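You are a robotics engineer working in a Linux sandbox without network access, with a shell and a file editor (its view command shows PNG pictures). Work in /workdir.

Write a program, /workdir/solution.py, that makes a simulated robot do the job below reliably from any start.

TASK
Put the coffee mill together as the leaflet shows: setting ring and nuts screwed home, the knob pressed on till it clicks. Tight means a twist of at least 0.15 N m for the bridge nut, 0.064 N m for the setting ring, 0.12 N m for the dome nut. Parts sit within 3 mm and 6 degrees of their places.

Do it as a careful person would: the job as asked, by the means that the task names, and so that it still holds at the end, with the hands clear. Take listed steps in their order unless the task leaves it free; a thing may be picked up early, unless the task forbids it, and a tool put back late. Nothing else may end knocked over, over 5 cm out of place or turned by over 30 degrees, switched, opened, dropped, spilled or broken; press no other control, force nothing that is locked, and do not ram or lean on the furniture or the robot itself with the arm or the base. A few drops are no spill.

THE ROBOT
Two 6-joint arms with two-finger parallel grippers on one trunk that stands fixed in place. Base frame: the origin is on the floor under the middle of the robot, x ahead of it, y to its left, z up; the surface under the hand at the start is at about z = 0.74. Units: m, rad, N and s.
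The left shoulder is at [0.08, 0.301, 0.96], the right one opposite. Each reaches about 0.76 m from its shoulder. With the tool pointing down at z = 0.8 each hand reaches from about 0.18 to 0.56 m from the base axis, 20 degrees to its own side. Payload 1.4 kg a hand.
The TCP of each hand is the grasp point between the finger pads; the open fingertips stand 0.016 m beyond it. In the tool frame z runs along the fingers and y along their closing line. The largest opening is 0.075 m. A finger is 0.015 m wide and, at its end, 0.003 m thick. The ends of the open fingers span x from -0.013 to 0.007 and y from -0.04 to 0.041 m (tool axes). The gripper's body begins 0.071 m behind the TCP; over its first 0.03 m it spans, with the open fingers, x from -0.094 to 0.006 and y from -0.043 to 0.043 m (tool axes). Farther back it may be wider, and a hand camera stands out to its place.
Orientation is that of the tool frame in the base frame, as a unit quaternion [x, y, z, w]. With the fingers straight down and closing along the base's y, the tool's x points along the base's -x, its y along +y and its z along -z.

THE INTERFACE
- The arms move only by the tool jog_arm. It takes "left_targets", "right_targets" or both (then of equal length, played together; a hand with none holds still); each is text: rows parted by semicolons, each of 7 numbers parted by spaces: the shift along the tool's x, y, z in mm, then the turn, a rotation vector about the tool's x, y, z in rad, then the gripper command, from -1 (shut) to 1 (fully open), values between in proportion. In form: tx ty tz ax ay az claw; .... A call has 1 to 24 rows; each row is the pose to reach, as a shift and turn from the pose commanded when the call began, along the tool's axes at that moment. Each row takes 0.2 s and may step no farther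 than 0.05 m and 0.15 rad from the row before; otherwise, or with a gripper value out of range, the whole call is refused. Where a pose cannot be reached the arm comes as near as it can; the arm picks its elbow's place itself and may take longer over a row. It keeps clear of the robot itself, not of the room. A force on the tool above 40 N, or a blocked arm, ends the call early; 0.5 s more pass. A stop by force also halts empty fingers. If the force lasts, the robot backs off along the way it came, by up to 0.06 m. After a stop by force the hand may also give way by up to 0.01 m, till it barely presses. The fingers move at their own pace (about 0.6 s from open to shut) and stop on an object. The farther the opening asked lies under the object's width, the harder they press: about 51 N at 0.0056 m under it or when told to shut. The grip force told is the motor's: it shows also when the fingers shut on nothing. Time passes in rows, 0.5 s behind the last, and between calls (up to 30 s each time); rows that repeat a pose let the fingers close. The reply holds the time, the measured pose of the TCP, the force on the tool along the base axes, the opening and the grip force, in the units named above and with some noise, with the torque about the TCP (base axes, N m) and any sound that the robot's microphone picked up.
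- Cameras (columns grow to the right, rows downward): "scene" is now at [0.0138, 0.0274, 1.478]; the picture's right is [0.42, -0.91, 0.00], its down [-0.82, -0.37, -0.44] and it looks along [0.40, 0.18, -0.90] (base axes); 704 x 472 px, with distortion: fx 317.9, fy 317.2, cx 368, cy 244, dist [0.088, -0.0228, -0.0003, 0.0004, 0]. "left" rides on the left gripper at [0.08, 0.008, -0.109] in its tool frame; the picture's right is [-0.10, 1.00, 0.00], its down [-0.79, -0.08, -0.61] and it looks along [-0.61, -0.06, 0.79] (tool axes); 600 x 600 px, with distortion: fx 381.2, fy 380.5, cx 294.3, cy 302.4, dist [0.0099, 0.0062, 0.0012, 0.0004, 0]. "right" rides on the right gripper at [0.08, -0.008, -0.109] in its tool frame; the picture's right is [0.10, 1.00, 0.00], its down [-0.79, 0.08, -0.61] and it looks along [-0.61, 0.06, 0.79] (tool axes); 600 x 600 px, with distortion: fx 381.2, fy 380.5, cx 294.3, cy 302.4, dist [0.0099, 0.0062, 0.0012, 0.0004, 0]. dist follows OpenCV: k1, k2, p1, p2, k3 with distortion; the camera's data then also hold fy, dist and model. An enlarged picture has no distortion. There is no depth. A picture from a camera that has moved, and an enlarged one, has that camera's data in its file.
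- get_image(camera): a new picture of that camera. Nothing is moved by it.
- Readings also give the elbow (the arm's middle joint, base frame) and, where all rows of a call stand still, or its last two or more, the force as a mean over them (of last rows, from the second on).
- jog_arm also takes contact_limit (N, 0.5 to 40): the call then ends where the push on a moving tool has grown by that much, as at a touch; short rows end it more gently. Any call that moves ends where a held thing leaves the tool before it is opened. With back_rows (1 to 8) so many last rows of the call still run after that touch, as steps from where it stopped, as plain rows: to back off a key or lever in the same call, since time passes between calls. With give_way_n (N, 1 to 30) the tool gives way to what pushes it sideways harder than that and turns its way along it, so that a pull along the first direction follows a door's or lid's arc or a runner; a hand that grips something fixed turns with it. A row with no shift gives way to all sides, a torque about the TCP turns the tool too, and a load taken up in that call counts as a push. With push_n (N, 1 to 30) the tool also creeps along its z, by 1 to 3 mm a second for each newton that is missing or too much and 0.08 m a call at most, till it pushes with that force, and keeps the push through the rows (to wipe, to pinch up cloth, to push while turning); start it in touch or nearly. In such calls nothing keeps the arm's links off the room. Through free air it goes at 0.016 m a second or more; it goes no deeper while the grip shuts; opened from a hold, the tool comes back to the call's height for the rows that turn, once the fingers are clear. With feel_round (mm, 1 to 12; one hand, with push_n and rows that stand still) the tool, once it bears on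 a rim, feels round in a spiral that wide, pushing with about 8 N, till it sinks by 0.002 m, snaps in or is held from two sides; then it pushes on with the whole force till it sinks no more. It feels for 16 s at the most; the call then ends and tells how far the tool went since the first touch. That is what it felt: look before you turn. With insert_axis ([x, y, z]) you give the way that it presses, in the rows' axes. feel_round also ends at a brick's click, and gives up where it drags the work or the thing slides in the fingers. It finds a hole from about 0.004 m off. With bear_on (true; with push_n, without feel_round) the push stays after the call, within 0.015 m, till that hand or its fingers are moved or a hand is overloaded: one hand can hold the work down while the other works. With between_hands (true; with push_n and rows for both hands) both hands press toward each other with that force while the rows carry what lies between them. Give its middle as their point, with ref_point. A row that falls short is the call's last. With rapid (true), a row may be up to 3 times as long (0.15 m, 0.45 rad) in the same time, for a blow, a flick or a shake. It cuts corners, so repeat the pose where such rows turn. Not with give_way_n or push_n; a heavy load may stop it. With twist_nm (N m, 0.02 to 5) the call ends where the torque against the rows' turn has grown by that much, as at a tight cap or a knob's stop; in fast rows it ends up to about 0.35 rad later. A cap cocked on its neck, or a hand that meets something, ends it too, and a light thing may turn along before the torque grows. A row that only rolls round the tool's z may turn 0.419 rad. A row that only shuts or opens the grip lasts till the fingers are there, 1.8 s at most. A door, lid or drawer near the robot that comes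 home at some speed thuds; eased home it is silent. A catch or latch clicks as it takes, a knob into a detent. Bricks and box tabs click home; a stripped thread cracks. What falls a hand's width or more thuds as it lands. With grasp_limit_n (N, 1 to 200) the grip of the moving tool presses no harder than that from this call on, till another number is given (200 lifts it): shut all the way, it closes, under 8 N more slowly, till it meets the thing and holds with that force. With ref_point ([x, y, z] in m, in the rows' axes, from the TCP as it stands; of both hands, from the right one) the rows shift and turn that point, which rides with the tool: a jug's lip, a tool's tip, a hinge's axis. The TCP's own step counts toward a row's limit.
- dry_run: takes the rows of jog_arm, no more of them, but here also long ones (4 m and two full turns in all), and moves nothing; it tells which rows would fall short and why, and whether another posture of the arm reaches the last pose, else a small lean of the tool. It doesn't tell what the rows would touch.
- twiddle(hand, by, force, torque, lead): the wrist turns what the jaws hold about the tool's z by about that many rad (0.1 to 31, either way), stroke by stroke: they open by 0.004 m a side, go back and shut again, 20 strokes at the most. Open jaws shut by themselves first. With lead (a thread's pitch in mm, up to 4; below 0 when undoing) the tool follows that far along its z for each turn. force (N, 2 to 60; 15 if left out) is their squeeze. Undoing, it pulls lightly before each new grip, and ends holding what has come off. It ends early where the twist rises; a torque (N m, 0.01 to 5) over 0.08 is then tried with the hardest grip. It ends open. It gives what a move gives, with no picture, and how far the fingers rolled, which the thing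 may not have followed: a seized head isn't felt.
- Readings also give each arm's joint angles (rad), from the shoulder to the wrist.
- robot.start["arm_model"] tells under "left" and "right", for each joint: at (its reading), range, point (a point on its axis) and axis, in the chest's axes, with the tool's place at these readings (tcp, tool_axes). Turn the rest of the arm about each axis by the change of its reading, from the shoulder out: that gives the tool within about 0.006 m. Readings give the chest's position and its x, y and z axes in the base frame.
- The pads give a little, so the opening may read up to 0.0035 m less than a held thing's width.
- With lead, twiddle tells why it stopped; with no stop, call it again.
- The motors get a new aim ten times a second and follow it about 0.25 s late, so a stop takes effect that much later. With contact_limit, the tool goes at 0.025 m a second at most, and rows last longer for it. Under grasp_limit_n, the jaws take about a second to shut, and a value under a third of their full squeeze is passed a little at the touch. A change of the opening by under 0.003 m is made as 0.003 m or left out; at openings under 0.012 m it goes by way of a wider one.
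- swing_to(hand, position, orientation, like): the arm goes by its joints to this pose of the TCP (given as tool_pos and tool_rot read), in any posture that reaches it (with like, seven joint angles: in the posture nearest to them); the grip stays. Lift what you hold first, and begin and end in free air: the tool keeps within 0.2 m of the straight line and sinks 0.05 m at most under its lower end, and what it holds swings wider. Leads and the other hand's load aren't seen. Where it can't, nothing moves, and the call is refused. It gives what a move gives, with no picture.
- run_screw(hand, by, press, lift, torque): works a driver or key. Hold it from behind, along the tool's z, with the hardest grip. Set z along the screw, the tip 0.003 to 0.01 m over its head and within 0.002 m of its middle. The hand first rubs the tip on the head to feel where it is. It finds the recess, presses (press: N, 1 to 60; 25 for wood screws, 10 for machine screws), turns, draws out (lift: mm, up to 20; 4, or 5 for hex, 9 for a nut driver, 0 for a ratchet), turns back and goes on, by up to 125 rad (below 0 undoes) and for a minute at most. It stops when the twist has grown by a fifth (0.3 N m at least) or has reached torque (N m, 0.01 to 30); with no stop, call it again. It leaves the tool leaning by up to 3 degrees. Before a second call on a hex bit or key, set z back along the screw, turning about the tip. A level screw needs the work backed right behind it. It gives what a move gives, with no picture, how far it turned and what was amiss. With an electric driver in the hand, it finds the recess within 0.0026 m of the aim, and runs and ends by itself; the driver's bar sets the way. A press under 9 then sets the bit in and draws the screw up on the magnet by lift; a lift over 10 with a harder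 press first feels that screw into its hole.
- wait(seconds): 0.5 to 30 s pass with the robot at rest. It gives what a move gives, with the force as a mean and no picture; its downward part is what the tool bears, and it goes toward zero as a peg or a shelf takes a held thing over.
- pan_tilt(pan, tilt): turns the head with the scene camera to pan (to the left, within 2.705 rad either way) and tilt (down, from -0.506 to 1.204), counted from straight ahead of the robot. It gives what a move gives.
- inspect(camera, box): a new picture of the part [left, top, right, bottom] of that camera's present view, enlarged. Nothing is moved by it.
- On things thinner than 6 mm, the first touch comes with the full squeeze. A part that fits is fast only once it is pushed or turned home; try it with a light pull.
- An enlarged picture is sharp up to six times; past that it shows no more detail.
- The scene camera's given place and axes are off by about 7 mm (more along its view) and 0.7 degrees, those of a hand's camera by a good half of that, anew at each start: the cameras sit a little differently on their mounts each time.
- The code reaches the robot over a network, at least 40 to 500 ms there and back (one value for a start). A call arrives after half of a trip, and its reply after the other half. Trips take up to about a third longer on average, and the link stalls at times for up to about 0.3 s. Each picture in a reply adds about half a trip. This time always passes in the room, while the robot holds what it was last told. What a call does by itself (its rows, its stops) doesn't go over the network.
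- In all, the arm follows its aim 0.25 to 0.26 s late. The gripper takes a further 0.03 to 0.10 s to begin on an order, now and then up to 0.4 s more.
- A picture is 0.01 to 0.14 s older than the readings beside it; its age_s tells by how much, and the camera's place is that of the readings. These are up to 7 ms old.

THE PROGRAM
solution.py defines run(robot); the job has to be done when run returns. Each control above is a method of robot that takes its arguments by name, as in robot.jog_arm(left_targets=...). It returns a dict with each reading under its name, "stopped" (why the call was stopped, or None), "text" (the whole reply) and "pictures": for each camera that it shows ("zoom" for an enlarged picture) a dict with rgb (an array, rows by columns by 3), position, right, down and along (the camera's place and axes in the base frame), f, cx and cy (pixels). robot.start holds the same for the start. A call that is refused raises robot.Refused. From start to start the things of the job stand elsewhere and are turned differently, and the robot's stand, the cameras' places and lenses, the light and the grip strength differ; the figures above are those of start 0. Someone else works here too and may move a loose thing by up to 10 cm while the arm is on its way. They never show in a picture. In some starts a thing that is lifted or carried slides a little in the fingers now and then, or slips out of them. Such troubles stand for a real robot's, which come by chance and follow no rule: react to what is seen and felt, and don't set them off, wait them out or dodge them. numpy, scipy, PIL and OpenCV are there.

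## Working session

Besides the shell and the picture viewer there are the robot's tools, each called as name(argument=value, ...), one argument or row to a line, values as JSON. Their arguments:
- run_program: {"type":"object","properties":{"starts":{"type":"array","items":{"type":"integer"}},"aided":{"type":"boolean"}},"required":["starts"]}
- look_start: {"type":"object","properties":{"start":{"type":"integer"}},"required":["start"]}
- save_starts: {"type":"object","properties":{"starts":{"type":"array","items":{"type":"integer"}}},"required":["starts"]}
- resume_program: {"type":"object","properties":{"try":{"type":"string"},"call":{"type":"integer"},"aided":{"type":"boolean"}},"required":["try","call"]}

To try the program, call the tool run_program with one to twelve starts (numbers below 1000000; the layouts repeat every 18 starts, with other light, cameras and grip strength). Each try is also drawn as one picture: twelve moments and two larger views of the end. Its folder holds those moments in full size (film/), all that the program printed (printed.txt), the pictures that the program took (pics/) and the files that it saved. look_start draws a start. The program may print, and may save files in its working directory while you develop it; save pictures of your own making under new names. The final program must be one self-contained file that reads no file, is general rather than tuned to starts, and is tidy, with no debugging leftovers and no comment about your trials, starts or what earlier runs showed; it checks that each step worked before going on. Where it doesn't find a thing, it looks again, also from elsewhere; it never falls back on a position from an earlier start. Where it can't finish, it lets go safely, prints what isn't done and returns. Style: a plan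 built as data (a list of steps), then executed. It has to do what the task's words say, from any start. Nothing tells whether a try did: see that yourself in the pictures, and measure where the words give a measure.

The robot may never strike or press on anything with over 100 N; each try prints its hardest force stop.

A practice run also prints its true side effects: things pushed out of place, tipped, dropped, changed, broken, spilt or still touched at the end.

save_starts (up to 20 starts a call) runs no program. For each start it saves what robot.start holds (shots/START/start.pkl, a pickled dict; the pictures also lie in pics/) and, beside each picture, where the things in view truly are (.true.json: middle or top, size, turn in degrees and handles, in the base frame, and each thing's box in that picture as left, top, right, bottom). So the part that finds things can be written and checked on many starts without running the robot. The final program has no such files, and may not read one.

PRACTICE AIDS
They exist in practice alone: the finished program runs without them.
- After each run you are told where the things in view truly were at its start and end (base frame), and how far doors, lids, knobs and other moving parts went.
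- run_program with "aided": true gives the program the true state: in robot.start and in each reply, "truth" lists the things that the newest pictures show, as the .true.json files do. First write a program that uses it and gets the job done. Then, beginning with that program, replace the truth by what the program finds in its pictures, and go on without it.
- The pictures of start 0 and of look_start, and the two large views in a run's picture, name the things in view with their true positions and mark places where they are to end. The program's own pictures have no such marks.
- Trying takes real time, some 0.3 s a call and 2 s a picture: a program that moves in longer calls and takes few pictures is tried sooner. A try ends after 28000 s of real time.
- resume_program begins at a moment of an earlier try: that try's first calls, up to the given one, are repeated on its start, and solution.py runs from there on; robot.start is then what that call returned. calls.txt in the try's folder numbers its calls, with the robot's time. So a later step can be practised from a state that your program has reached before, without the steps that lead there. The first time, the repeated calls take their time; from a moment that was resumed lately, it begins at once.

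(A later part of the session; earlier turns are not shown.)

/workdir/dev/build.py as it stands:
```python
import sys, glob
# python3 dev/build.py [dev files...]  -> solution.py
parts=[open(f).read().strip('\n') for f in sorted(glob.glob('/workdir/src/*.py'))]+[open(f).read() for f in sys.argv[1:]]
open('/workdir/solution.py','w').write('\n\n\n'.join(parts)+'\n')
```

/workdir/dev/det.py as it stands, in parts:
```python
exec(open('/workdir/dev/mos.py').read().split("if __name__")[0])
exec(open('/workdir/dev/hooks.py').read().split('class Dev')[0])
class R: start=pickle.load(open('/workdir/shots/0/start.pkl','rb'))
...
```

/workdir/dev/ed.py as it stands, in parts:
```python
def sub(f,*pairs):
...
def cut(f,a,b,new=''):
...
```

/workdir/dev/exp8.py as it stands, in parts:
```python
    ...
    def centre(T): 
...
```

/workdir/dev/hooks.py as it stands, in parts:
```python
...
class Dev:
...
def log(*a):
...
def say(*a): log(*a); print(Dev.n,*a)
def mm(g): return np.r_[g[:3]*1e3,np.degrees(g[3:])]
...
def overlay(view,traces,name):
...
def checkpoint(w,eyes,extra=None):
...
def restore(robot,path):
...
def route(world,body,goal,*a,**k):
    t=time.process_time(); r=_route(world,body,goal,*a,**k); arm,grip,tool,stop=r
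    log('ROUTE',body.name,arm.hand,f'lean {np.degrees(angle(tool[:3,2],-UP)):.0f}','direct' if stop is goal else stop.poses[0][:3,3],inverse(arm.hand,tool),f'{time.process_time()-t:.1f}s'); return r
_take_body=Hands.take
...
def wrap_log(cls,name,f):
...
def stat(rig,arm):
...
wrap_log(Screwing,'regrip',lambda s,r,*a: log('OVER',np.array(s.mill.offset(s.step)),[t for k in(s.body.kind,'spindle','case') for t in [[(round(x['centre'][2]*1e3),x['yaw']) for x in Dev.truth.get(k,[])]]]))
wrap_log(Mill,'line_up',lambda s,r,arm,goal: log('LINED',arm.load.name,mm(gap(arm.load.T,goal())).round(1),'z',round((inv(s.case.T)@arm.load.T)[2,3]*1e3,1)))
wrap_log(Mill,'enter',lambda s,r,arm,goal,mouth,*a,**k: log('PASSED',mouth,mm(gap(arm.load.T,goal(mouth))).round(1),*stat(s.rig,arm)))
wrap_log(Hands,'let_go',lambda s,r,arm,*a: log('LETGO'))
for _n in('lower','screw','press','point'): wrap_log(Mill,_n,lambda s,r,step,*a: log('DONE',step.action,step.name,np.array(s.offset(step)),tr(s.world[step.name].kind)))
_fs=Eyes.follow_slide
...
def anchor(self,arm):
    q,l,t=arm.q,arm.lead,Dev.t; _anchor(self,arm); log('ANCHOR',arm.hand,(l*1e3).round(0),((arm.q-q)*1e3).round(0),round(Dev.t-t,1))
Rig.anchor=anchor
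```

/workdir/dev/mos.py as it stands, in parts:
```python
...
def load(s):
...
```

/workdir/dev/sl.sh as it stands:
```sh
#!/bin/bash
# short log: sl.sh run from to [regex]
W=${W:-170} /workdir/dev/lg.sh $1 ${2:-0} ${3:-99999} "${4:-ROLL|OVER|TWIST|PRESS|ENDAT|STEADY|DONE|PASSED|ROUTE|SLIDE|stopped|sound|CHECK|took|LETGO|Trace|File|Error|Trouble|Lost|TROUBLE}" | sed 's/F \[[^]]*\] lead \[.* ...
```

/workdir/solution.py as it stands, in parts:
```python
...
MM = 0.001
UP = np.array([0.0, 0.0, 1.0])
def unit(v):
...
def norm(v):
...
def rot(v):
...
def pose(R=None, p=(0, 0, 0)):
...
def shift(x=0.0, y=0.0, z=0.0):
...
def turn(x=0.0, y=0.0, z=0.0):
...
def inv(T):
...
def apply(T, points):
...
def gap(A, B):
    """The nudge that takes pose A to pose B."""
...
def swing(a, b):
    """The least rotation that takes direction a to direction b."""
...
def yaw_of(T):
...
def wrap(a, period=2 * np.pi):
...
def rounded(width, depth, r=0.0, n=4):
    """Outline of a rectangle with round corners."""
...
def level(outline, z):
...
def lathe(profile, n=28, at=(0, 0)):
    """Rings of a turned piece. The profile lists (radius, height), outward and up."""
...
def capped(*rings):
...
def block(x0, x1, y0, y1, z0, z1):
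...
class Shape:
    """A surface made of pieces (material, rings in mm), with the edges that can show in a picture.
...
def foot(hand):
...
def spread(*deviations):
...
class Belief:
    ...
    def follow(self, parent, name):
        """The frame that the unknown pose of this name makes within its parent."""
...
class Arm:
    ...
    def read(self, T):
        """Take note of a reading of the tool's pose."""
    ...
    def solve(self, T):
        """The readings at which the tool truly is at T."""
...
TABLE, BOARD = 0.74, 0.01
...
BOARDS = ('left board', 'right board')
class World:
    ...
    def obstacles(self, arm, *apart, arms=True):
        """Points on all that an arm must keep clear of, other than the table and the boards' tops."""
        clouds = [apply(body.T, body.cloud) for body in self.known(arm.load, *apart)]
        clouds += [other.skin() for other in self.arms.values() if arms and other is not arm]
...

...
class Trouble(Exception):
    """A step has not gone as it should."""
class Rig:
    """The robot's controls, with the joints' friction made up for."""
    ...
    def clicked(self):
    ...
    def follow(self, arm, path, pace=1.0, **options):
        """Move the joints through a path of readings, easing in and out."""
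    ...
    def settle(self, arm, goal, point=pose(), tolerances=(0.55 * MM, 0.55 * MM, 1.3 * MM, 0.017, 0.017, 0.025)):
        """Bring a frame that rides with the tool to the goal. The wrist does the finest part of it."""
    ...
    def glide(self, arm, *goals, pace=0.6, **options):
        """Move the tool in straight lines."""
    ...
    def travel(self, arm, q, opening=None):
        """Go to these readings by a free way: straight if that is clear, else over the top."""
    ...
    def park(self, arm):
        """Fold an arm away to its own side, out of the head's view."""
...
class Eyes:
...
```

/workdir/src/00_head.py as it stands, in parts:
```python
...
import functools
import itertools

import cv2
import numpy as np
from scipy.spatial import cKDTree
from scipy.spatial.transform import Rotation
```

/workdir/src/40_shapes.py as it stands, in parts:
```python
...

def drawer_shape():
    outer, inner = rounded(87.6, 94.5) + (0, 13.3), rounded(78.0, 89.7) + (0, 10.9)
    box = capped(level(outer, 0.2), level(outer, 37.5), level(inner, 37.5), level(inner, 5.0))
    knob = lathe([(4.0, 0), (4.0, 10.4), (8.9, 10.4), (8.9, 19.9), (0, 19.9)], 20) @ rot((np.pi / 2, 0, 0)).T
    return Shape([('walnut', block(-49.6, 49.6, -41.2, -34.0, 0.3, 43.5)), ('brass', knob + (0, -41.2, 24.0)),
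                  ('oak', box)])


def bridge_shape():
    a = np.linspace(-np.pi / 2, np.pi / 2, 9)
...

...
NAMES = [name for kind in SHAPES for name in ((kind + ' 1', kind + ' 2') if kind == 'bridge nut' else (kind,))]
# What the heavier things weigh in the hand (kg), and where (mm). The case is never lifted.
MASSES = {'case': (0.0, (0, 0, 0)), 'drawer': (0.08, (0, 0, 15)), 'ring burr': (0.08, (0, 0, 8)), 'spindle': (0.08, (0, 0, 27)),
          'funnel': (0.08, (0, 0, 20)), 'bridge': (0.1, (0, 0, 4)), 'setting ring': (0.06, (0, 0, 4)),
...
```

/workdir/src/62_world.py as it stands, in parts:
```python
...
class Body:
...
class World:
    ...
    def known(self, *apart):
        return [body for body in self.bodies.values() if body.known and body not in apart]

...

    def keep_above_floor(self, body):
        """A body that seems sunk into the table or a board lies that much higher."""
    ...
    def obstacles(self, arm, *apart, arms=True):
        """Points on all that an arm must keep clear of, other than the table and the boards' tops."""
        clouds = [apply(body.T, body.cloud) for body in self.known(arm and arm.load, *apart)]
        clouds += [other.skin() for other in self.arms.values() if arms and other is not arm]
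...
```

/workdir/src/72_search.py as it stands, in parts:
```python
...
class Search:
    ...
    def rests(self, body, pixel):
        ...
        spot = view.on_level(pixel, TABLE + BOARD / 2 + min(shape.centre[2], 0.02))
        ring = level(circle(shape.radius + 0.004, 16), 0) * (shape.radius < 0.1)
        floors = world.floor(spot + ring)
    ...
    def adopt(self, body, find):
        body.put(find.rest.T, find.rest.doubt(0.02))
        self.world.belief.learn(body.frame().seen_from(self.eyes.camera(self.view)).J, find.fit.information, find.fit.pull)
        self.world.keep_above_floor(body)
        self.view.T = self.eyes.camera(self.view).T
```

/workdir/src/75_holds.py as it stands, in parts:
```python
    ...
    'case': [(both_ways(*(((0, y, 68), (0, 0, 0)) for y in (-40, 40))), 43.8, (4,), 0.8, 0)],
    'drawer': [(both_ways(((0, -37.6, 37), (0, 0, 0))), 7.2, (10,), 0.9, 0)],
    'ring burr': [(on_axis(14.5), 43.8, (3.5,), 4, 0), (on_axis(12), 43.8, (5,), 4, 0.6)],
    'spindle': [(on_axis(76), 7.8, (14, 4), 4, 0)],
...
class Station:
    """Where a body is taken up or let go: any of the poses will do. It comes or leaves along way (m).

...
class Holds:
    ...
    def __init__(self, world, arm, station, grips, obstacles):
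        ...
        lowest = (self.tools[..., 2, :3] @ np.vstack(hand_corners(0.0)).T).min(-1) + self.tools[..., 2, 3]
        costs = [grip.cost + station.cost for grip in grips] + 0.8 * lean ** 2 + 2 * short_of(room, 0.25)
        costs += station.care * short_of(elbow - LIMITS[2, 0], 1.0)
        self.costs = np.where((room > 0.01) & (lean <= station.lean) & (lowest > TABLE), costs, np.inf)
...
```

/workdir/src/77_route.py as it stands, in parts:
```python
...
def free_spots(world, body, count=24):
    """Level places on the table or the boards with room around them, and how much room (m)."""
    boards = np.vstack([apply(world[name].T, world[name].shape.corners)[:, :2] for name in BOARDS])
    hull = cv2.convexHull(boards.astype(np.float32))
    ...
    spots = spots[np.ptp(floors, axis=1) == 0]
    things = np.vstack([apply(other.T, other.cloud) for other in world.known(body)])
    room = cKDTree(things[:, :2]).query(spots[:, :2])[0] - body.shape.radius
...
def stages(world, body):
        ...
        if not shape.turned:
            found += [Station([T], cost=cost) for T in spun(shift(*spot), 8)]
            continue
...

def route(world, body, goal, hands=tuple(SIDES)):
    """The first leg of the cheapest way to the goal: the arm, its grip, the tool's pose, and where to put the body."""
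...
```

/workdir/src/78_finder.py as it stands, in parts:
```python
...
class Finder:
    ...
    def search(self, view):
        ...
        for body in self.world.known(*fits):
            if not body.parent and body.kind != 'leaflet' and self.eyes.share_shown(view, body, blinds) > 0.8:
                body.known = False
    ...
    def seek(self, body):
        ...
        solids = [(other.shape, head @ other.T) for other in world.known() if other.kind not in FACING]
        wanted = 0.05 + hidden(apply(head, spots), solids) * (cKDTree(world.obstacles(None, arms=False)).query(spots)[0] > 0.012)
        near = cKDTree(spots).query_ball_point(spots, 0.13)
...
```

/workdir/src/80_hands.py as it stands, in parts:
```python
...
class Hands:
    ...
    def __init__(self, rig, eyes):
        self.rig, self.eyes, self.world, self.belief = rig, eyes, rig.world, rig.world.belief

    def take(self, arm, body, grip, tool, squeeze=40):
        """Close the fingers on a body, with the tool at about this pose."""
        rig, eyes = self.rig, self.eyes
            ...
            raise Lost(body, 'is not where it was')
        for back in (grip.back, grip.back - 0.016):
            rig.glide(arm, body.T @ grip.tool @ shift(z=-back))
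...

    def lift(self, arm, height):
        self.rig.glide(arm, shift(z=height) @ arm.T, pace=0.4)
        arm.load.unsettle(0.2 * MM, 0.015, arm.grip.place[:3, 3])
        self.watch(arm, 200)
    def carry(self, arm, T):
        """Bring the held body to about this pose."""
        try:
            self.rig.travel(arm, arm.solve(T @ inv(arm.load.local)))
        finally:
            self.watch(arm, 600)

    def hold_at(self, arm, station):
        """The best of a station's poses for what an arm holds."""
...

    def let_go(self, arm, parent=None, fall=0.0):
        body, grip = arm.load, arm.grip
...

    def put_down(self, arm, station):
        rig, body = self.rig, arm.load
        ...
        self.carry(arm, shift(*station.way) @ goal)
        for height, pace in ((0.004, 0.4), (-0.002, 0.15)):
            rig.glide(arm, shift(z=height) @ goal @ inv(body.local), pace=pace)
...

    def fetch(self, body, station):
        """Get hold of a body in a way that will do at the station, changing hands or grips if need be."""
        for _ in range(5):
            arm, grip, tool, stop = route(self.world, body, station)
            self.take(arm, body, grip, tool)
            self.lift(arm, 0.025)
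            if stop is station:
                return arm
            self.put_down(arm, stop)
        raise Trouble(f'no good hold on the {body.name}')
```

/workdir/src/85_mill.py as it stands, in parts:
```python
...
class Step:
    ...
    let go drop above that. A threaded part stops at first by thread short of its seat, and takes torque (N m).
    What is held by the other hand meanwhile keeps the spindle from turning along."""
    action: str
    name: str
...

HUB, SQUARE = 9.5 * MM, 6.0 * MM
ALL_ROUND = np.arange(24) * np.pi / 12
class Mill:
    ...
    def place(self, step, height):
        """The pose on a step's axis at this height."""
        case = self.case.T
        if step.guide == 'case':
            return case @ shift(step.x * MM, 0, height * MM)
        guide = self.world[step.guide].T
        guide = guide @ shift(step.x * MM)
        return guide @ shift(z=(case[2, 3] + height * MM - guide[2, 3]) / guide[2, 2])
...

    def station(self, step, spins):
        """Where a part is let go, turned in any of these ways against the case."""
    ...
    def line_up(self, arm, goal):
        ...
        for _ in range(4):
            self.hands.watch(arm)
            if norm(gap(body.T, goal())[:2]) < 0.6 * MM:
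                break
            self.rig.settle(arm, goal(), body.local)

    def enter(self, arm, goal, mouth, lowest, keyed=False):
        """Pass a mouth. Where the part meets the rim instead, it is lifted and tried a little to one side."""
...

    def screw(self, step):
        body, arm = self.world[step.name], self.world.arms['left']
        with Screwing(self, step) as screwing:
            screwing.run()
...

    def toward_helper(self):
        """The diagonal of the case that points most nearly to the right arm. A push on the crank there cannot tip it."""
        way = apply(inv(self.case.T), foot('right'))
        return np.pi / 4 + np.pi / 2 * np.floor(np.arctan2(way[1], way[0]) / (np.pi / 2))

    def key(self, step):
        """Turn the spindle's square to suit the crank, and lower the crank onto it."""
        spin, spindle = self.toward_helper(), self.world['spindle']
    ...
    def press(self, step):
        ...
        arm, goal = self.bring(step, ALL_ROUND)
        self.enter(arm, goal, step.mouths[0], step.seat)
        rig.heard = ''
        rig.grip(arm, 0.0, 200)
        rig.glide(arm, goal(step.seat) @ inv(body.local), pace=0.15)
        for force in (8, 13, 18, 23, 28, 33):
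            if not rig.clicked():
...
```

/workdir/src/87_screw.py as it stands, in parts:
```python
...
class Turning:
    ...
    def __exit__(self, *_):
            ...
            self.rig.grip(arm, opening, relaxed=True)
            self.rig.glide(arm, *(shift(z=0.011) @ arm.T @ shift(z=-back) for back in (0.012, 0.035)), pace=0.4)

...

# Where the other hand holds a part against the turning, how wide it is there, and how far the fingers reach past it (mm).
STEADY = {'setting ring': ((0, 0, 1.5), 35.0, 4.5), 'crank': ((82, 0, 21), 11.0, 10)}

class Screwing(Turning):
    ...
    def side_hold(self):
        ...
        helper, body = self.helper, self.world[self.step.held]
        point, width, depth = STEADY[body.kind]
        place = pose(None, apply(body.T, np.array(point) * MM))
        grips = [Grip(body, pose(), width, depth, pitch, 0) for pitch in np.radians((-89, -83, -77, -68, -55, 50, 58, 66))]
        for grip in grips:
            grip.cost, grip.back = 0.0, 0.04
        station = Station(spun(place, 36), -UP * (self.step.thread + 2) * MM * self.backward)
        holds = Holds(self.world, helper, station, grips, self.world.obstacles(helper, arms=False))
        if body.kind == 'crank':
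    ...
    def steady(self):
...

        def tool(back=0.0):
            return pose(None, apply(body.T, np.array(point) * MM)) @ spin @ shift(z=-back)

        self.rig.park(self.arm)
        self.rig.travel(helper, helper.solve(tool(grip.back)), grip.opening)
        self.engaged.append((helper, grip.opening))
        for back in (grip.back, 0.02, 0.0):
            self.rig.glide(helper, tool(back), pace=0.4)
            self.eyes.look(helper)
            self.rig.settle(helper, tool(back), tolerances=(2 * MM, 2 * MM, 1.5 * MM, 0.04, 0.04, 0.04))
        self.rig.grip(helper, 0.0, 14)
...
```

View /tmp/m.png

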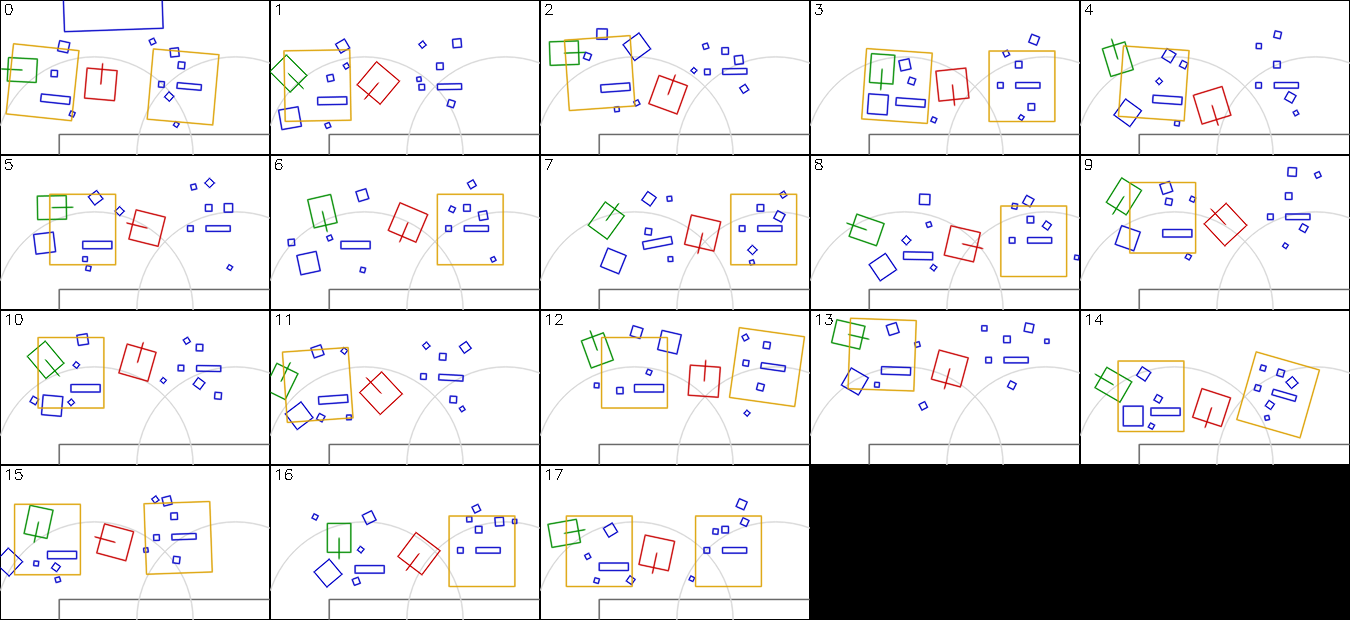

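```bash
cd /workdir && cat dev/ed.py && cat > /tmp/e1.py <<'EOF'
exec(open('/workdir/dev/ed.py').read())
sub('00_head.py','import itertools\n','import itertools\nimport types\n')
# drawer: origin at the foot of its rear wall
cut('40_shapes.py','def drawer_shape():','def bridge_shape():','''def drawer_shape():
    outer, inner = rounded(87.6, 94.5) - (0, 47.2), rounded(78.0, 89.7) - (0, 49.6)
    box = capped(level(outer, 0.2), level(outer, 37.5), level(inner, 37.5), level(inner, 5.0))
    knob = lathe([(4.0, 0), (4.0, 10.4), (8.9, 10.4), (8.9, 19.9), (0, 19.9)], 20) @ rot((np.pi / 2, 0, 0)).T
    return Shape([('walnut', block(-49.6, 49.6, -101.7, -94.5, 0.3, 43.5)), ('brass', knob + (0, -101.7, 24.0)),
                  ('oak', box)])


''')
sub('40_shapes.py',"and where (mm). The case is never lifted.","and where (mm).","'case': (0.0, (0, 0, 0)), 'drawer': (0.08, (0, 0, 15))","'case': (0.45, (0, 0, 40)), 'drawer': (0.08, (0, -60, 15))")
sub('75_holds.py',"""    'drawer': [(both_ways(((0, -37.6, 37), (0, 0, 0))), 7.2, (10,), 0.9, 0)],
""","""    'drawer': [(both_ways(((0, -98.1, 37), (0, 0, 0))), 7.2, (10,), 0.9, 0),
               (both_ways(*(((x, -52, 31), (0, 0, np.pi / 2)) for x in (-41.4, 41.4))), 4.8, (10,), 0.9, 0.5),
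               (both_ways(((0, -2.4, 31), (0, 0, 0))), 4.8, (10,), 0.9, 0.5)],
""","costs = [grip.cost + station.cost for grip in grips] + 0.8 * lean ** 2 + 2 * short_of(room, 0.25)\n        costs += station.care",
"costs = np.add.outer(station.cost, [grip.cost for grip in grips]) + 0.8 * lean ** 2 + 2 * short_of(room, 0.25)\n        costs += station.care",
"any of the poses will do. It comes","any of the poses will do, each at its cost. It comes")
sub('62_world.py',"if body.known and body not in apart]","if body.known and getattr(body.parent, 'known', True) and body not in apart]",
'''    def keep_above_floor(self, body):''','''    def inland(self, points):
        """How far points are within the outline of both boards, where the table is sure to be."""
        corners = np.vstack([apply(self[name].T, self[name].shape.corners)[:, :2] for name in BOARDS])
        sides = ConvexHull(corners).equations
        return -(points[..., :2] @ sides[:, :2].T + sides[:, 2]).max(-1)

    def elbow_room(self, points, *apart):
        """How far points are from the nearest thing, seen from above."""
        things = np.vstack([apply(body.T, body.cloud) for body in self.known(*apart)])
        return cKDTree(things[:, :2]).query(points[..., :2])[0]

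    def keep_above_floor(self, body):''')
sub('00_head.py','import cKDTree','import ConvexHull, cKDTree')
cut('77_route.py','    boards = np.vstack','    ring = level','''    spots = np.array([(x, y, TABLE) for x in np.arange(0.21, 0.56, 0.015) for y in np.arange(-0.3, 0.6, 0.015)])
    spots = spots[world.inland(spots) > 0.025]
''')
cut('77_route.py','    things = np.vstack','    reach = ','''    room = world.elbow_room(spots, body) - body.shape.radius
''')
sub('77_route.py',"found += [Station([T], cost=cost) for T in spun(shift(*spot), 8)]","found += [Station([T @ shift(*-shape.centre[:2])], cost=cost) for T in spun(shift(*spot), 8)]",
'''def route(world''','''def beyond(value, limit, scale):
    return (np.maximum(value - limit, 0) / scale) ** 2


def sites(world):
    """Poses in which the case can stand, the present one first, and how awkward each makes the work.

    The left hand must reach the studs from above and the drawer's start, the right one the spindle from the side."""
    case, drawer = world['case'], world['drawer']
    spots = [shift(x, y, TABLE) for x in np.arange(0.32, 0.48, 0.01) for y in np.arange(-0.08, 0.3, 0.01)]
    poses = np.concatenate([[case.T], *(spun(spot, 24) for spot in spots)])

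    def at(xs, ys):
        points = np.array([(x * MM, y * MM, 0, 1) for x in xs for y in ys])
        return points @ poses[:, :3].transpose(0, 2, 1)

    def reach(hand, points):
        return np.linalg.norm((points - foot(hand))[..., :2], axis=-1).max(1)

    base, lane = at(*[np.linspace(-69, 69, 7)] * 2), at(np.linspace(-50, 50, 5), np.linspace(-190, -80, 5))
    rim = at(*[np.linspace(-80, 80, 5)] * 2)
    room, lane_room = world.elbow_room(base, case).min(1), world.elbow_room(lane, case, drawer).min(1)
    helper = foot('right') - poses[:, :3, 3]
    askew = np.arctan2(poses[:, 1, 0], poses[:, 0, 0]) - np.arctan2(helper[:, 1], helper[:, 0]) + np.radians(115)
    costs = (beyond(reach('left', at((-51, 51), [0])), 0.37, 0.03) + beyond(0.345, poses[:, 0, 3], 0.015)
             + beyond(abs(reach('right', at([0], [0])) - 0.5), 0.025, 0.03) + beyond(reach('left', at([0], [-170])), 0.45, 0.03)
             + 2 * np.sin(askew) ** 2 - np.cos(askew) + 2 * short_of(room, 0.045) + 12 * short_of(lane_room, 0.03)
             + 12 * (lane[..., 0].min(1) < 0.24) + (world.floor(rim) > TABLE).any(1))
    barred = (world.floor(base) > TABLE).any(1) | (room < 0.012) | (world.inland(base).min(1) < -0.03)
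    order = np.where(barred, np.inf, costs)[1:].reshape(-1, 24).argsort(0)[:12:3] * 24 + np.arange(24) + 1
    chosen = [0, *(k for k in order.ravel() if not barred[k])]
    return poses[chosen], costs[chosen]


def route(world''')
sub('72_search.py','''        body.put(find.rest.T, find.rest.doubt(0.02))
''','''        before = self.world.belief.values.get(body.name, pose())
        body.put(find.rest.T, find.rest.doubt(0.02))
''','''        self.world.keep_above_floor(body)
''','''        self.world.keep_above_floor(body)
        if body.kind == 'case' and body.local[:3, 0] @ before[:3, 0] < 0:
            body.respin(np.pi)
''')
sub('78_finder.py',"body.kind != 'leaflet' and self.eyes.share_shown","body.kind not in FACING and self.eyes.share_shown",
"(cKDTree(world.obstacles(None, arms=False)).query(spots)[0] > 0.012)","(world.elbow_room(spots) > 0.012)")
sub('62_world.py',"self.known(arm and arm.load, *apart)","self.known(arm.load, *apart)")

sub('80_hands.py','''rig.world, rig.world.belief

''','''rig.world, rig.world.belief
        self.finder = Finder(rig, eyes)

''')
cut('80_hands.py','    def take(self','        for back in (grip.back,','''    def approach(self, arm, body, grip, tool):
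        """Bring the open hand before a body, to grip it with the tool at this pose. Tells whether that still suits."""
        if body.shape.turned:
            body.respin(yaw_of(inv(body.T) @ tool @ inv(grip.tool)))
        self.rig.park(self.world.other(arm))
        self.rig.travel(arm, arm.solve(tool @ shift(z=-grip.back)), grip.opening)
        suits = self.finder.confirm(arm, body)
        if body.shape.turned:
            body.respin(yaw_of(inv(body.T) @ tool @ inv(grip.tool)))
        return suits

    def take(self, arm, body, grip, squeeze=40):
        """Close the fingers on a body that lies before them."""
        rig, eyes = self.rig, self.eyes
''')
sub('80_hands.py','''    def lift(self, arm, height):
        self.rig.glide(arm, shift(z=height) @ arm.T, pace=0.4)
''','''    def lift(self, arm, way):
        self.rig.glide(arm, shift(*way) @ arm.T, pace=0.4)
''','''        """Bring the held body to about this pose."""
        try:
            self.rig.travel(arm, arm.solve(T @ inv(arm.load.local)))
        finally:
            self.watch(arm, 600)
''','''        """Bring the held body to about this pose. Returns the good fits of a look around there."""
        try:
            self.rig.travel(arm, arm.solve(T @ inv(arm.load.local)))
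        finally:
            fits = self.watch(arm, 600)
        return fits
''')
cut('80_hands.py','    def hold_at(self','    def let_go(','''    def hold_at(self, arm, *stations):
        """The station and the pose that are best for a body as an arm holds it."""
        body, grip = arm.load, copy.copy(arm.grip)
        grip.tool, obstacles = inv(body.local), self.world.obstacles(arm, arms=False)
        options = [Holds(self.world, arm, station, [grip], obstacles) for station in stations]
        for holds in sorted(options, key=lambda holds: holds.costs.min()):
            if (at := holds.best()) is not None:
                return holds.station, holds.station.poses[at[0]]
        raise Trouble(f'the {body.name} cannot be put there as it is held')

''')
cut('80_hands.py','    def put_down(self','        for height, pace in','''    def put_down(self, arm, *stations):
        rig, body = self.rig, arm.load
        station, goal = self.hold_at(arm, *stations)
        self.carry(arm, shift(*station.way) @ goal)
''')
s=open('/workdir/src/80_hands.py').read()
s=s[:s.index('    def fetch(')]+'''    def fetch(self, body, station):
        """Get hold of a body in a way that will do at the station, changing hands or grips if need be."""
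        if isinstance(arm := body.parent, Arm):
            with contextlib.suppress(Trouble):
                self.hold_at(arm, station)
                return arm
            self.put_down(arm, *stages(self.world, body))
        for _ in range(8):
            self.finder.seek(body)
            way = station.way if body.parent else UP * 0.025
            arm, grip, tool, stop = route(self.world, body, station)
            if self.approach(arm, body, grip, tool):
                self.take(arm, body, grip)
                self.lift(arm, way)
                if stop is station:
                    return arm
                self.put_down(arm, stop)
        raise Trouble(f'no good hold on the {body.name}')
'''
open('/workdir/src/80_hands.py','w').write(s)

sub('85_mill.py','''    What is held by the other hand meanwhile keeps the spindle from turning along."""''','''    What is held by the other hand meanwhile keeps the spindle from turning along.
    The drawer's heights count from the case's middle out through the opening."""''',
'''        case = self.case.T
        if step.guide == 'case':
''','''        case = self.case.T
        if step.name == 'drawer':
            return case @ shift(0, -height * MM, SILL)
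        if step.guide == 'case':
''','HUB, SQUARE = 9.5 * MM, 6.0 * MM','SILL, HUB, SQUARE = 10 * MM, 9.5 * MM, 6.0 * MM')
cut('85_mill.py','    def station(self','    def screw(self','''    def find(self, step):
        """Look over the table, and see which way the case faces."""
        finder = self.hands.finder
        for arm in self.world.arms.values():
            self.eyes.find_fingers(arm)
        finder.survey()
        if not all(self.world[name].known for name in BOARDS):
            raise Trouble('the boards are not seen')
        finder.seek(self.world[step.name])
        finder.face_case()

    def stand(self, step):
        """Stand the case where both hands can work on it."""
        for _ in range(3):
            poses, costs = sites(self.world)
            if costs[0] < costs.min() + 1.2 and not self.case.parent:
                return
            station = Station(poses[1:], cost=3 * costs[1:])
            self.hands.put_down(self.hands.fetch(self.world[step.name], station), station)

    def bring(self, step, spins, way=None):
        """Fetch a part and hold it before its place, turned in one of these ways against the case.

        Returns the arm, and the part's goal as a function of height."""
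        body, hands, end = self.world[step.name], self.hands, step.seat + step.thread + step.drop
        place = pose(self.case.T[:3, :3], self.place(step, end)[:3, 3])
        way = UP * (step.mouths[0] + 14 - end) * MM if way is None else way
        station = Station([place @ turn(z=spin) for spin in spins], way, 1.0, care=8)
        arm = hands.fetch(body, station)
        chosen = hands.hold_at(arm, station)[1]
        spin = inv(self.case.T) @ chosen
        if self.case not in hands.carry(arm, shift(*way) @ chosen):
            raise Lost(self.case, 'is not where it was')

        def goal(height):
            place = self.place(step, height)
            return stood(body.T, place, True) if body.shape.turned else pose((self.case.T @ spin)[:3, :3], place[:3, 3])
        return arm, goal

    def line_up(self, arm, goal, across):
        """Bring the held part to a goal that is worked out anew from each look. What counts is the miss across its way."""
        body = arm.load
        self.rig.glide(arm, goal() @ inv(body.local), pace=0.3)
        for _ in range(4):
            self.hands.watch(arm)
            if norm(across @ gap(body.T, goal())[:3]) < 0.6 * MM:
                break
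            self.rig.settle(arm, goal(), body.local)

    def enter(self, arm, goal, mouth, lowest, keyed=False):
        """Pass a mouth. Where the part meets the rim instead, it is drawn back and tried a little to one side."""
        body, depth = arm.load, min(6, mouth - lowest)
        axes = swing(UP, unit(gap(goal(0), goal(1))[:3])).T
        for sideways in ((0, 0), (0, 0), (0.9, 0), (-0.9, 0), (0, 0.9), (0, -0.9)):
            aside = shift(*sideways @ axes[:2] * MM)
            self.line_up(arm, lambda: aside @ goal(mouth + 2.5), axes[:2])
            for twist in (0.0, 0.2, -0.2) if keyed else (0.0,):
                self.rig.glide(arm, aside @ goal(mouth - depth) @ turn(z=twist) @ inv(body.local), pace=0.1)
                if axes[2] @ gap(body.T, goal(mouth))[:3] > 0.35 * depth * MM:
                    return True
            body.unsettle(0.4 * MM, 0.03, arm.grip.place[:3, 3])
        return False

    def feed(self, arm, goal, step):
        """Take a part past all its mouths and a little beyond where it is let go."""
        body, lowest = arm.load, step.seat + step.thread + step.drop - 2
        for mouth in step.mouths:
            if not self.enter(arm, goal, mouth, lowest - 1, keyed=body.kind == 'crank' and mouth == step.mouths[-1]):
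                self.rig.glide(arm, goal(step.mouths[0] + 14) @ inv(body.local), pace=0.2)
                raise Trouble(f'the {body.name} does not go on')
        self.rig.glide(arm, goal(lowest) @ inv(body.local), pace=0.15)

    def slide(self, step):
        """Slide the drawer in by its front, as far as the fingers can follow."""
        drawer, clear = self.world[step.name], shift(z=2.5 * MM)
        arm, goal = self.bring(step, [0.0], self.case.T[:3, :3] @ (0, -0.088, 0.025))
        self.feed(arm, lambda height: clear @ goal(height), step)
        self.hands.watch(arm)
        self.hands.let_go(arm, self.case)
        drawer.level_at(SILL, 0.4 * MM)

    def shut(self, step):
        """Push the drawer home by its knob with the shut fingers."""
        rig, drawer, arm = self.rig, self.world[step.name], self.world.arms['left']

        def before_knob(out):
            return self.place(step, step.seat + 28.3 + out) @ shift(z=-0.009)

        grips = [grip for grip in grips_for(drawer) if grip.place[1, 3] < -0.09]
        station = Station([before_knob(0)], -0.04 * self.case.T[:3, 1])
        if (at := Holds(self.world, arm, station, grips, self.world.obstacles(arm, drawer, arms=False)).best()) is None:
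            raise Trouble('the knob of the drawer is out of reach')
        tool = grips[at[1]].tool
        rig.park(self.world.other(arm))
        for farther in (4, 8, 14, None):
            rig.travel(arm, arm.solve(before_knob(self.offset(step)[0] + 9) @ tool @ shift(z=-0.05)), 0.0)
            drawer.unsettle((0.7 * MM, 2.5 * MM, 0), (0, 0, 0.02))
            if drawer not in self.eyes.look(arm) or drawer not in self.eyes.look(arm, drawer):
                raise Lost(drawer, 'is not seen in the case')
            if self.offset(step)[0] < 1.6:
                return
            if farther:
                start = before_knob(self.offset(step)[0] + 9) @ tool
                rig.glide(arm, start, pace=0.4)
                rig.glide(arm, before_knob(-farther) @ tool, pace=0.15)
                rig.glide(arm, before_knob(9) @ tool, before_knob(9) @ tool @ shift(z=-0.04), pace=0.4)
                drawer.put(shift(0, -step.seat * MM, SILL), spread(0.7 * MM, 2 * MM, 0.4 * MM, [0.005] * 3), self.case)
                self.case.unsettle((2 * MM, 2 * MM, 0), (0, 0, 0.02))
        raise Trouble('the drawer does not shut')

    def lower(self, step, spins=None):
        """Lower a part onto its seat, or onto the start of its thread."""
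        body = self.world[step.name]
        arm, goal = self.bring(step, spins or (ALL_ROUND if body.shape.turned else (0, np.pi)))
        with contextlib.suppress(Lost):
            self.feed(arm, goal, step)
            self.hands.watch(arm)
        self.release(arm, step)

    def release(self, arm, step):
        """Let go of a part, unless it has just slipped out, and see whether it has come to its seat."""
        body, rest = self.world[step.name], step.seat + step.thread
        fall = np.clip(self.offset(step)[1] - step.thread, 0, 6 if arm.load else None) * MM
        parent = self.world['crank' if step.guide == 'crank' else 'case']
        if step.guide == 'spindle':
            self.world['spindle'].unsettle((0.3 * MM, 0.3 * MM, 0.1 * MM), 0.005)
        if step.guide == 'crank':
            parent.unsettle(0, (0, 0, 0.04), np.zeros(3))
        arm.load = body
        self.hands.let_go(arm, parent, fall)
        self.on_axis(step, 1.5 * MM)
        if body not in self.eyes.look(arm, body):
            raise Lost(body, 'is not seen on its seat')
        if not self.sits(step):
            raise Trouble(f'the {body.name} does not sit right')
        if not step.thread and parent is self.case:
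            body.level_at(rest * MM, 0.3 * MM)

    def sits(self, step):
        """Whether a part is known to be on its seat or on its thread."""
        body = self.world[step.name]
        if not (body.known and isinstance(body.parent, Body)):
            return False
        aside, above, tilt = self.offset(step)
        return aside < 2.6 and above < step.thread + 2 and tilt < 5 + step.thread

''')
sub('85_mill.py','''        body, arm = self.world[step.name], self.world.arms['left']
        with Screwing''','''        """Set a part on its thread and screw it home."""
        body, arm = self.world[step.name], self.world.arms['left']
        if not self.sits(step):
            self.lower(step)
        with Screwing''','''        self.enter(arm, goal, step.mouths[0], step.seat)
        rig.heard = ''
        rig.grip(arm, 0.0, 200)
        rig.glide(arm, goal(step.seat) @ inv(body.local), pace=0.15)
''','''        rig.heard = ''
        rig.grip(arm, 0.0, 200)
        self.feed(arm, goal, step)
''','''        self.hands.watch(arm)
        self.release(arm, step)
        if not rig.clicked():
            raise Trouble(f'the {body.name} has not clicked')
''','''        self.hands.watch(arm)
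        with contextlib.suppress(Trouble if rig.clicked() else ()):
            self.release(arm, step)
        if not rig.clicked():
            raise Trouble(f'the {body.name} has not clicked')
''')
cut('85_mill.py','    def toward_helper(self','    def key(self','''    def toward_helper(self):
        """A turn for the crank at which the right hand can hold it. Near a diagonal, a push on it cannot tip the case."""
        wanted = -1.25 - yaw_of(self.case.T)
        off = wrap(wanted - np.pi / 4, np.pi / 2)
        return wanted - off + np.clip(off, -0.26, 0.26)

''')
sub('87_screw.py',"self.rig.glide(arm, *(shift(z=0.011) @ arm.T @ shift(z=-back) for back in (0.012, 0.035)), pace=0.4)","self.rig.glide(arm, shift(z=0.042) @ arm.T, pace=0.4)",
"((0, 0, 1.5), 35.0, 4.5), 'crank': ((82, 0, 21), 11.0, 10)}","((0, 0, 1.5), 35.0, 4.5, (-89, -86, -83, -80)),\n          'crank': ((82, 0, 21), 11.0, 10, (-89, -83, -77, -68, -55, 50, 58, 66))}",
"how wide it is there, and how far the fingers reach past it (mm).","how wide it is there and how far the fingers reach past it\n# (mm), and their pitches (degrees).",
"point, width, depth = STEADY","point, width, depth, pitches = STEADY","np.radians((-89, -83, -77, -68, -55, 50, 58, 66))]","np.radians(pitches)]",
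"grip.cost, grip.back = 0.0, 0.04","grip.cost, grip.back = 0.0, 0.003",
"""        place = pose(None, apply(body.T, np.array(point) * MM))
""","""        place = pose(None, apply(body.T, np.array(point) * MM) - UP * (self.step.thread - 1) * MM * self.backward)
""","""        station = Station(spun(place, 36), -UP * (self.step.thread + 2) * MM * self.backward)
        holds = Holds(self.world, helper, station, grips,""","""        holds = Holds(self.world, helper, Station(spun(place, 36), UP * 0.04), grips,""",
"""        def tool(back=0.0):
            return pose(None, apply(body.T, np.array(point) * MM)) @ spin @ shift(z=-back)
""","""        def tool(above):
            return pose(None, apply(body.T, np.array(point) * MM) + UP * above) @ spin
""","helper.solve(tool(grip.back))","helper.solve(tool(0.04))","""        for back in (grip.back, 0.02, 0.0):
            self.rig.glide(helper, tool(back), pace=0.4)
            self.eyes.look(helper)
            self.rig.settle(helper, tool(back),""","""        for above in (0.036, 0.018, 0.0):
            self.rig.glide(helper, tool(above), pace=0.4)
            self.eyes.look(helper)
            self.rig.settle(helper, tool(above),""")
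open('/workdir/src/90_plan.py','w').write('''# ---------------------------------------------------------------- the plan

PLAN = [
    Step('find', 'case'),
    Step('stand', 'case'),
    Step('slide', 'drawer', -39, (63.3, 54.6), drop=26),
    Step('shut', 'drawer', -39),
    Step('lower', 'ring burr', 62, (72,)),
    Step('lower', 'spindle', 53, (58,)),
    Step('lower', 'funnel', 72, (157, 80), 'ring burr'),
    Step('lower', 'bridge', 108, (157, 128.4)),
    Step('lower', 'bush', 110, (156.5, 147, 136, 116), 'spindle'),
    Step('screw', 'bridge nut 1', 116.4, (128.4,), x=51, thread=6.5, pitch=1.0, torque=0.25),
    Step('screw', 'bridge nut 2', 116.4, (128.4,), x=-51, thread=6.5, pitch=1.0, torque=0.25),
    Step('lower', 'thrust washer', 125, (156.5, 147, 136), 'spindle', drop=1),
    Step('screw', 'setting ring', 127, (156.5, 147), 'spindle', thread=5.5, pitch=1.25, torque=0.115, held='setting ring'),
    Step('lower', 'lock washer', 136, (156.5, 147), 'spindle', drop=1),
    Step('key', 'crank', 138, (156.5, 147), 'spindle'),
    Step('screw', 'dome nut', 148, (156.5,), 'spindle', thread=5.5, pitch=1.0, torque=0.22, held='crank'),
    Step('press', 'knob', 147, (164.6,), 'crank', x=82),
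    Step('point', 'dome nut', 152, guide='spindle'),
    Step('shut', 'drawer', -39),
]
ATTEMPTS = 5


def carry_out(mill, step):
    """Do a step, beginning it anew from how things then lie whenever it goes wrong."""
    for attempt in range(ATTEMPTS):
        try:
            if step.action != 'find':
                mill.hands.finder.seek(mill.case)
            return getattr(mill, step.action)(step)
        except Trouble as trouble:
            if attempt == ATTEMPTS - 1:
                raise
            if isinstance(trouble, Lost):
                trouble.body.known = False


def withdraw(hands):
    """Put down whatever is still held, and take both hands clear."""
    for arm in sorted(hands.world.arms.values(), key=lambda arm: not arm.load):
        with contextlib.suppress(Trouble):
            if arm.load:
                hands.put_down(arm, *stages(hands.world, arm.load))
        with contextlib.suppress(Trouble):
            hands.rig.park(arm)


def run(robot):
    rig = Rig(robot, World(robot.start))
    mill = Mill(Hands(rig, Eyes(rig)))
    left = list(PLAN)
    try:
        while left:
            carry_out(mill, left[0])
            left.pop(0)
        print('The mill is put together.')
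    except Trouble as trouble:
        print(f'Stopped, as {trouble}. Not done:', ', '.join(dict.fromkeys(step.name for step in left)))
    withdraw(mill.hands)
''')
EOF
python3 /tmp/e1.py && python3 dev/build.py && python3 -m pyflakes solution.py 2>&1 | head; python3 -c "import solution"; sed -n 1,40p dev/two.py
```

```text
def sub(f,*pairs):
    f='/workdir/'+('' if '/' in f else 'src/')+f; s=open(f).read()
    for a,b in zip(pairs[::2],pairs[1::2]):
        assert s.count(a)==1,(f,a,s.count(a)); s=s.replace(a,b)
    open(f,'w').write(s)
def cut(f,a,b,new=''):
    f='/workdir/'+('' if '/' in f else 'src/')+f; s=open(f).read(); i=s.index(a); j=s.index(b,i) if b else len(s)
    open(f,'w').write(s[:i]+new+s[j:])
python3.13: No module named pyflakes
exec(open('/workdir/dev/common.py').read())
class R: start=pickle.load(open('/workdir/shots/0/start.pkl','rb'))
w=World(R.start); rig=Rig(R,w); eyes=Eyes(rig); m=Mill(Hands(rig,eyes)); D=spread([1e-3]*6)
for x in (.27,.33,.39,.45,.5):
  for y in (0,.08,.16,.24):
    for b in w.bodies.values(): b.known=False
    c=w['case']; c.put(shift(x,y,TABLE)@turn(z=.6),D)
    for n,z,dx in (('ring burr',62,0),('spindle',53,0),('funnel',72,0),('bridge',108,0),('bush',110,0),('bridge nut 1',116,51),('bridge nut 2',116,-51),('thrust washer',125,0),('setting ring',132,0)): w[n].put(shift(dx*MM,0,z*MM),D,c)
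    def ev(st):
        try:
            s=Screwing(m,st); g,sp=s.side_hold(); return f'{abs(s.last-s.first):.1f}/{np.degrees(angle(sp[:3,2],-UP)):2.0f}'
        except Trouble: return '  --  '
    out=[ev(Step('screw','setting ring',127,guide='spindle',thread=5.5,pitch=1.25,torque=.115,held='setting ring'))]
    w['setting ring'].sink(.005); w['dome nut'].put(shift(0,0,.153),D,c)
    for a in (-150,-120,-90,-60,-30):
        w['crank'].put(shift(0,0,.138)@turn(z=np.radians(a)-.6),D,c); out.append(ev(Step('screw','dome nut',147.5,guide='spindle',thread=5.5,pitch=1.0,torque=.19,held='crank')))
    print(x,y,f'L{np.hypot(x-.06,y-.3):.2f} R{np.hypot(x-.06,y+.3):.2f}',*out,flush=True)
```

```bash
cd /workdir && cat > /tmp/e2.py <<'EOF'
exec(open('/workdir/dev/ed.py').read())
cut('85_mill.py',"        self.feed(arm, goal, step)\n        for force","        with contextlib.suppress(Trouble if",'''        with contextlib.suppress(Lost):
            self.feed(arm, goal, step)
            for force in (8, 13, 18, 23, 28, 33):
                if not rig.clicked():
                    rig.press(arm, -force * UP)
            rig.relax(arm)
            self.hands.watch(arm)
''')
sub('dev/hooks.py',"lambda s,r,arm,goal: log('LINED'","lambda s,r,arm,goal,*a: log('LINED'","log('PASSED',mouth,","log('PASSED' if r else 'BLOCKED',mouth,",
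"for _n in('lower','screw','press','point')","for _n in('slide','shut','lower','screw','press','point')",
"log('ANCHOR',","False and log('ANCHOR',",
"'direct' if stop is goal else stop.poses[0][:3,3]","'direct' if stop is goal else stop.poses[0][:3,3].round(2)")
open('/workdir/dev/hooks.py','a').write('''def _tinit(self,*a): Exception.__init__(self,*a); log('TROUBLE',*a); Dev.troubles=getattr(Dev,'troubles',0)+1
Trouble.__init__=_tinit
_best=Search.best
def best(self,body,px):
    t=time.process_time(); r=_best(self,body,px); log(f'      ? {body.name} m{r.merit:.2f} q{r.fit.quality if r.fit else 0:.2f}',r.rest and r.rest.middle.round(3),f'{time.process_time()-t:.1f}s')
    if r.fit: self.view.__dict__.setdefault('traces',[]).append((r.fit,r.merit>.45))
    return r
Search.best=best
wrap_log(Search,'adopt',lambda s,r,body,find: (log('FOUND',body.name,round(find.merit,2),apply(body.T,body.shape.centre).round(3),last_gap(body)),s.view.camera!='scene' and overlay(s.view,s.view.traces,f'{Dev.n:04d}')))
def last_gap(body):
    ts=Dev.truth.get(body.kind)
    if not ts: return ''
    T=body.T; c=apply(T,body.shape.centre); t=min(ts,key=lambda t:norm(t['centre']-c)); d=(c-t['centre'])*1e3
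    return f"err {d[0]:.0f} {d[1]:.0f} {d[2]:.0f} tilt {np.degrees(angle(T[:3,2],UP)):.0f}/{t['tilt']}"+('' if body.shape.turned else f" yaw {np.degrees(wrap(yaw_of(T)-np.radians(t['yaw']))):.0f}")
wrap_log(Finder,'search',lambda s,r,view: (overlay(view,view.__dict__.get('traces',[]),f'{Dev.n:04d}'),log('MISSING',[b.name for b in s.missing()])))
wrap_log(Finder,'confirm',lambda s,r,arm,body: log('CONFIRM',body.name,r,last_gap(body)))
wrap_log(Finder,'face_case',lambda s,r: log('FACED',last_gap(s.world['case'])))
wrap_log(Finder,'view_of',lambda s,r,arm,point,*a: log('VIEW',arm.hand,point.round(2),r is not None,arm.q))
wrap_log(Hands,'lift',lambda s,r,arm,way: log('LIFTED',arm.load.name,mm(gap(inv(arm.grip.tool),arm.load.local)).round(1),*stat(s.rig,arm)))
wrap_log(Hands,'put_down',lambda s,r,arm,*a: log('PUT'))
_pref=preference
def preference(*a):
    r=_pref(*a); log('VOTE',round(r,2)); return r
_sites=sites
def sites(w):
    t=time.process_time(); P,c=_sites(w); k=c.argmin(); log('SITES',P[0][:2,3],round(np.degrees(yaw_of(P[0]))),c[0].round(1),'best',P[k][:2,3],round(np.degrees(yaw_of(P[k]))),c[k].round(1),len(c),f'{time.process_time()-t:.1f}s'); return P,c
''')
open('/workdir/dev/main.py','w').write('''CFG={}; exec(open('/workdir/dev/cfg.py').read(),CFG)
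@guarded
def run(robot):
    k=0
    if robot.start['t']>1: w,rig,eyes,k=restore(robot,CFG['ck'])
    else: w=Dev.world=World(robot.start); rig=Rig(robot,w); eyes=Eyes(rig)
    mill=Mill(Hands(rig,eyes))
    try:
        for k in range(k,min(len(PLAN),CFG.get('stop',99))):
            log('STEP',k,PLAN[k].action,PLAN[k].name); carry_out(mill,PLAN[k]); checkpoint(w,eyes,k+1)
        say('ALL DONE; troubles',getattr(Dev,'troubles',0))
    except Trouble as e: say('FAILED',k,PLAN[k].name,e)
    if 'stop' not in CFG: withdraw(mill.hands)
''')
open('/workdir/dev/cfg.py','w').write('stop=1\n')
sub('dev/sl.sh','ROLL|OVER|TWIST|PRESS|ENDAT|STEADY|DONE|PASSED|ROUTE|SLIDE|stopped|sound|CHECK|took|LETGO|','STEP|FOUND|MISSING|CONFIRM|FACED|VIEW|VOTE|SITES|LIFTED|PUT|BLOCKED|FAILED|REFUSED|STEADY|DONE|PASSED|ROUTE|SLIDE|stopped|heard|took|')
EOF
python3 /tmp/e2.py && python3 dev/build.py dev/hooks.py dev/main.py && python3 -c "import solution" && ls runs | tail -3
```

```text
027_start113
028_start114
028_start115
```

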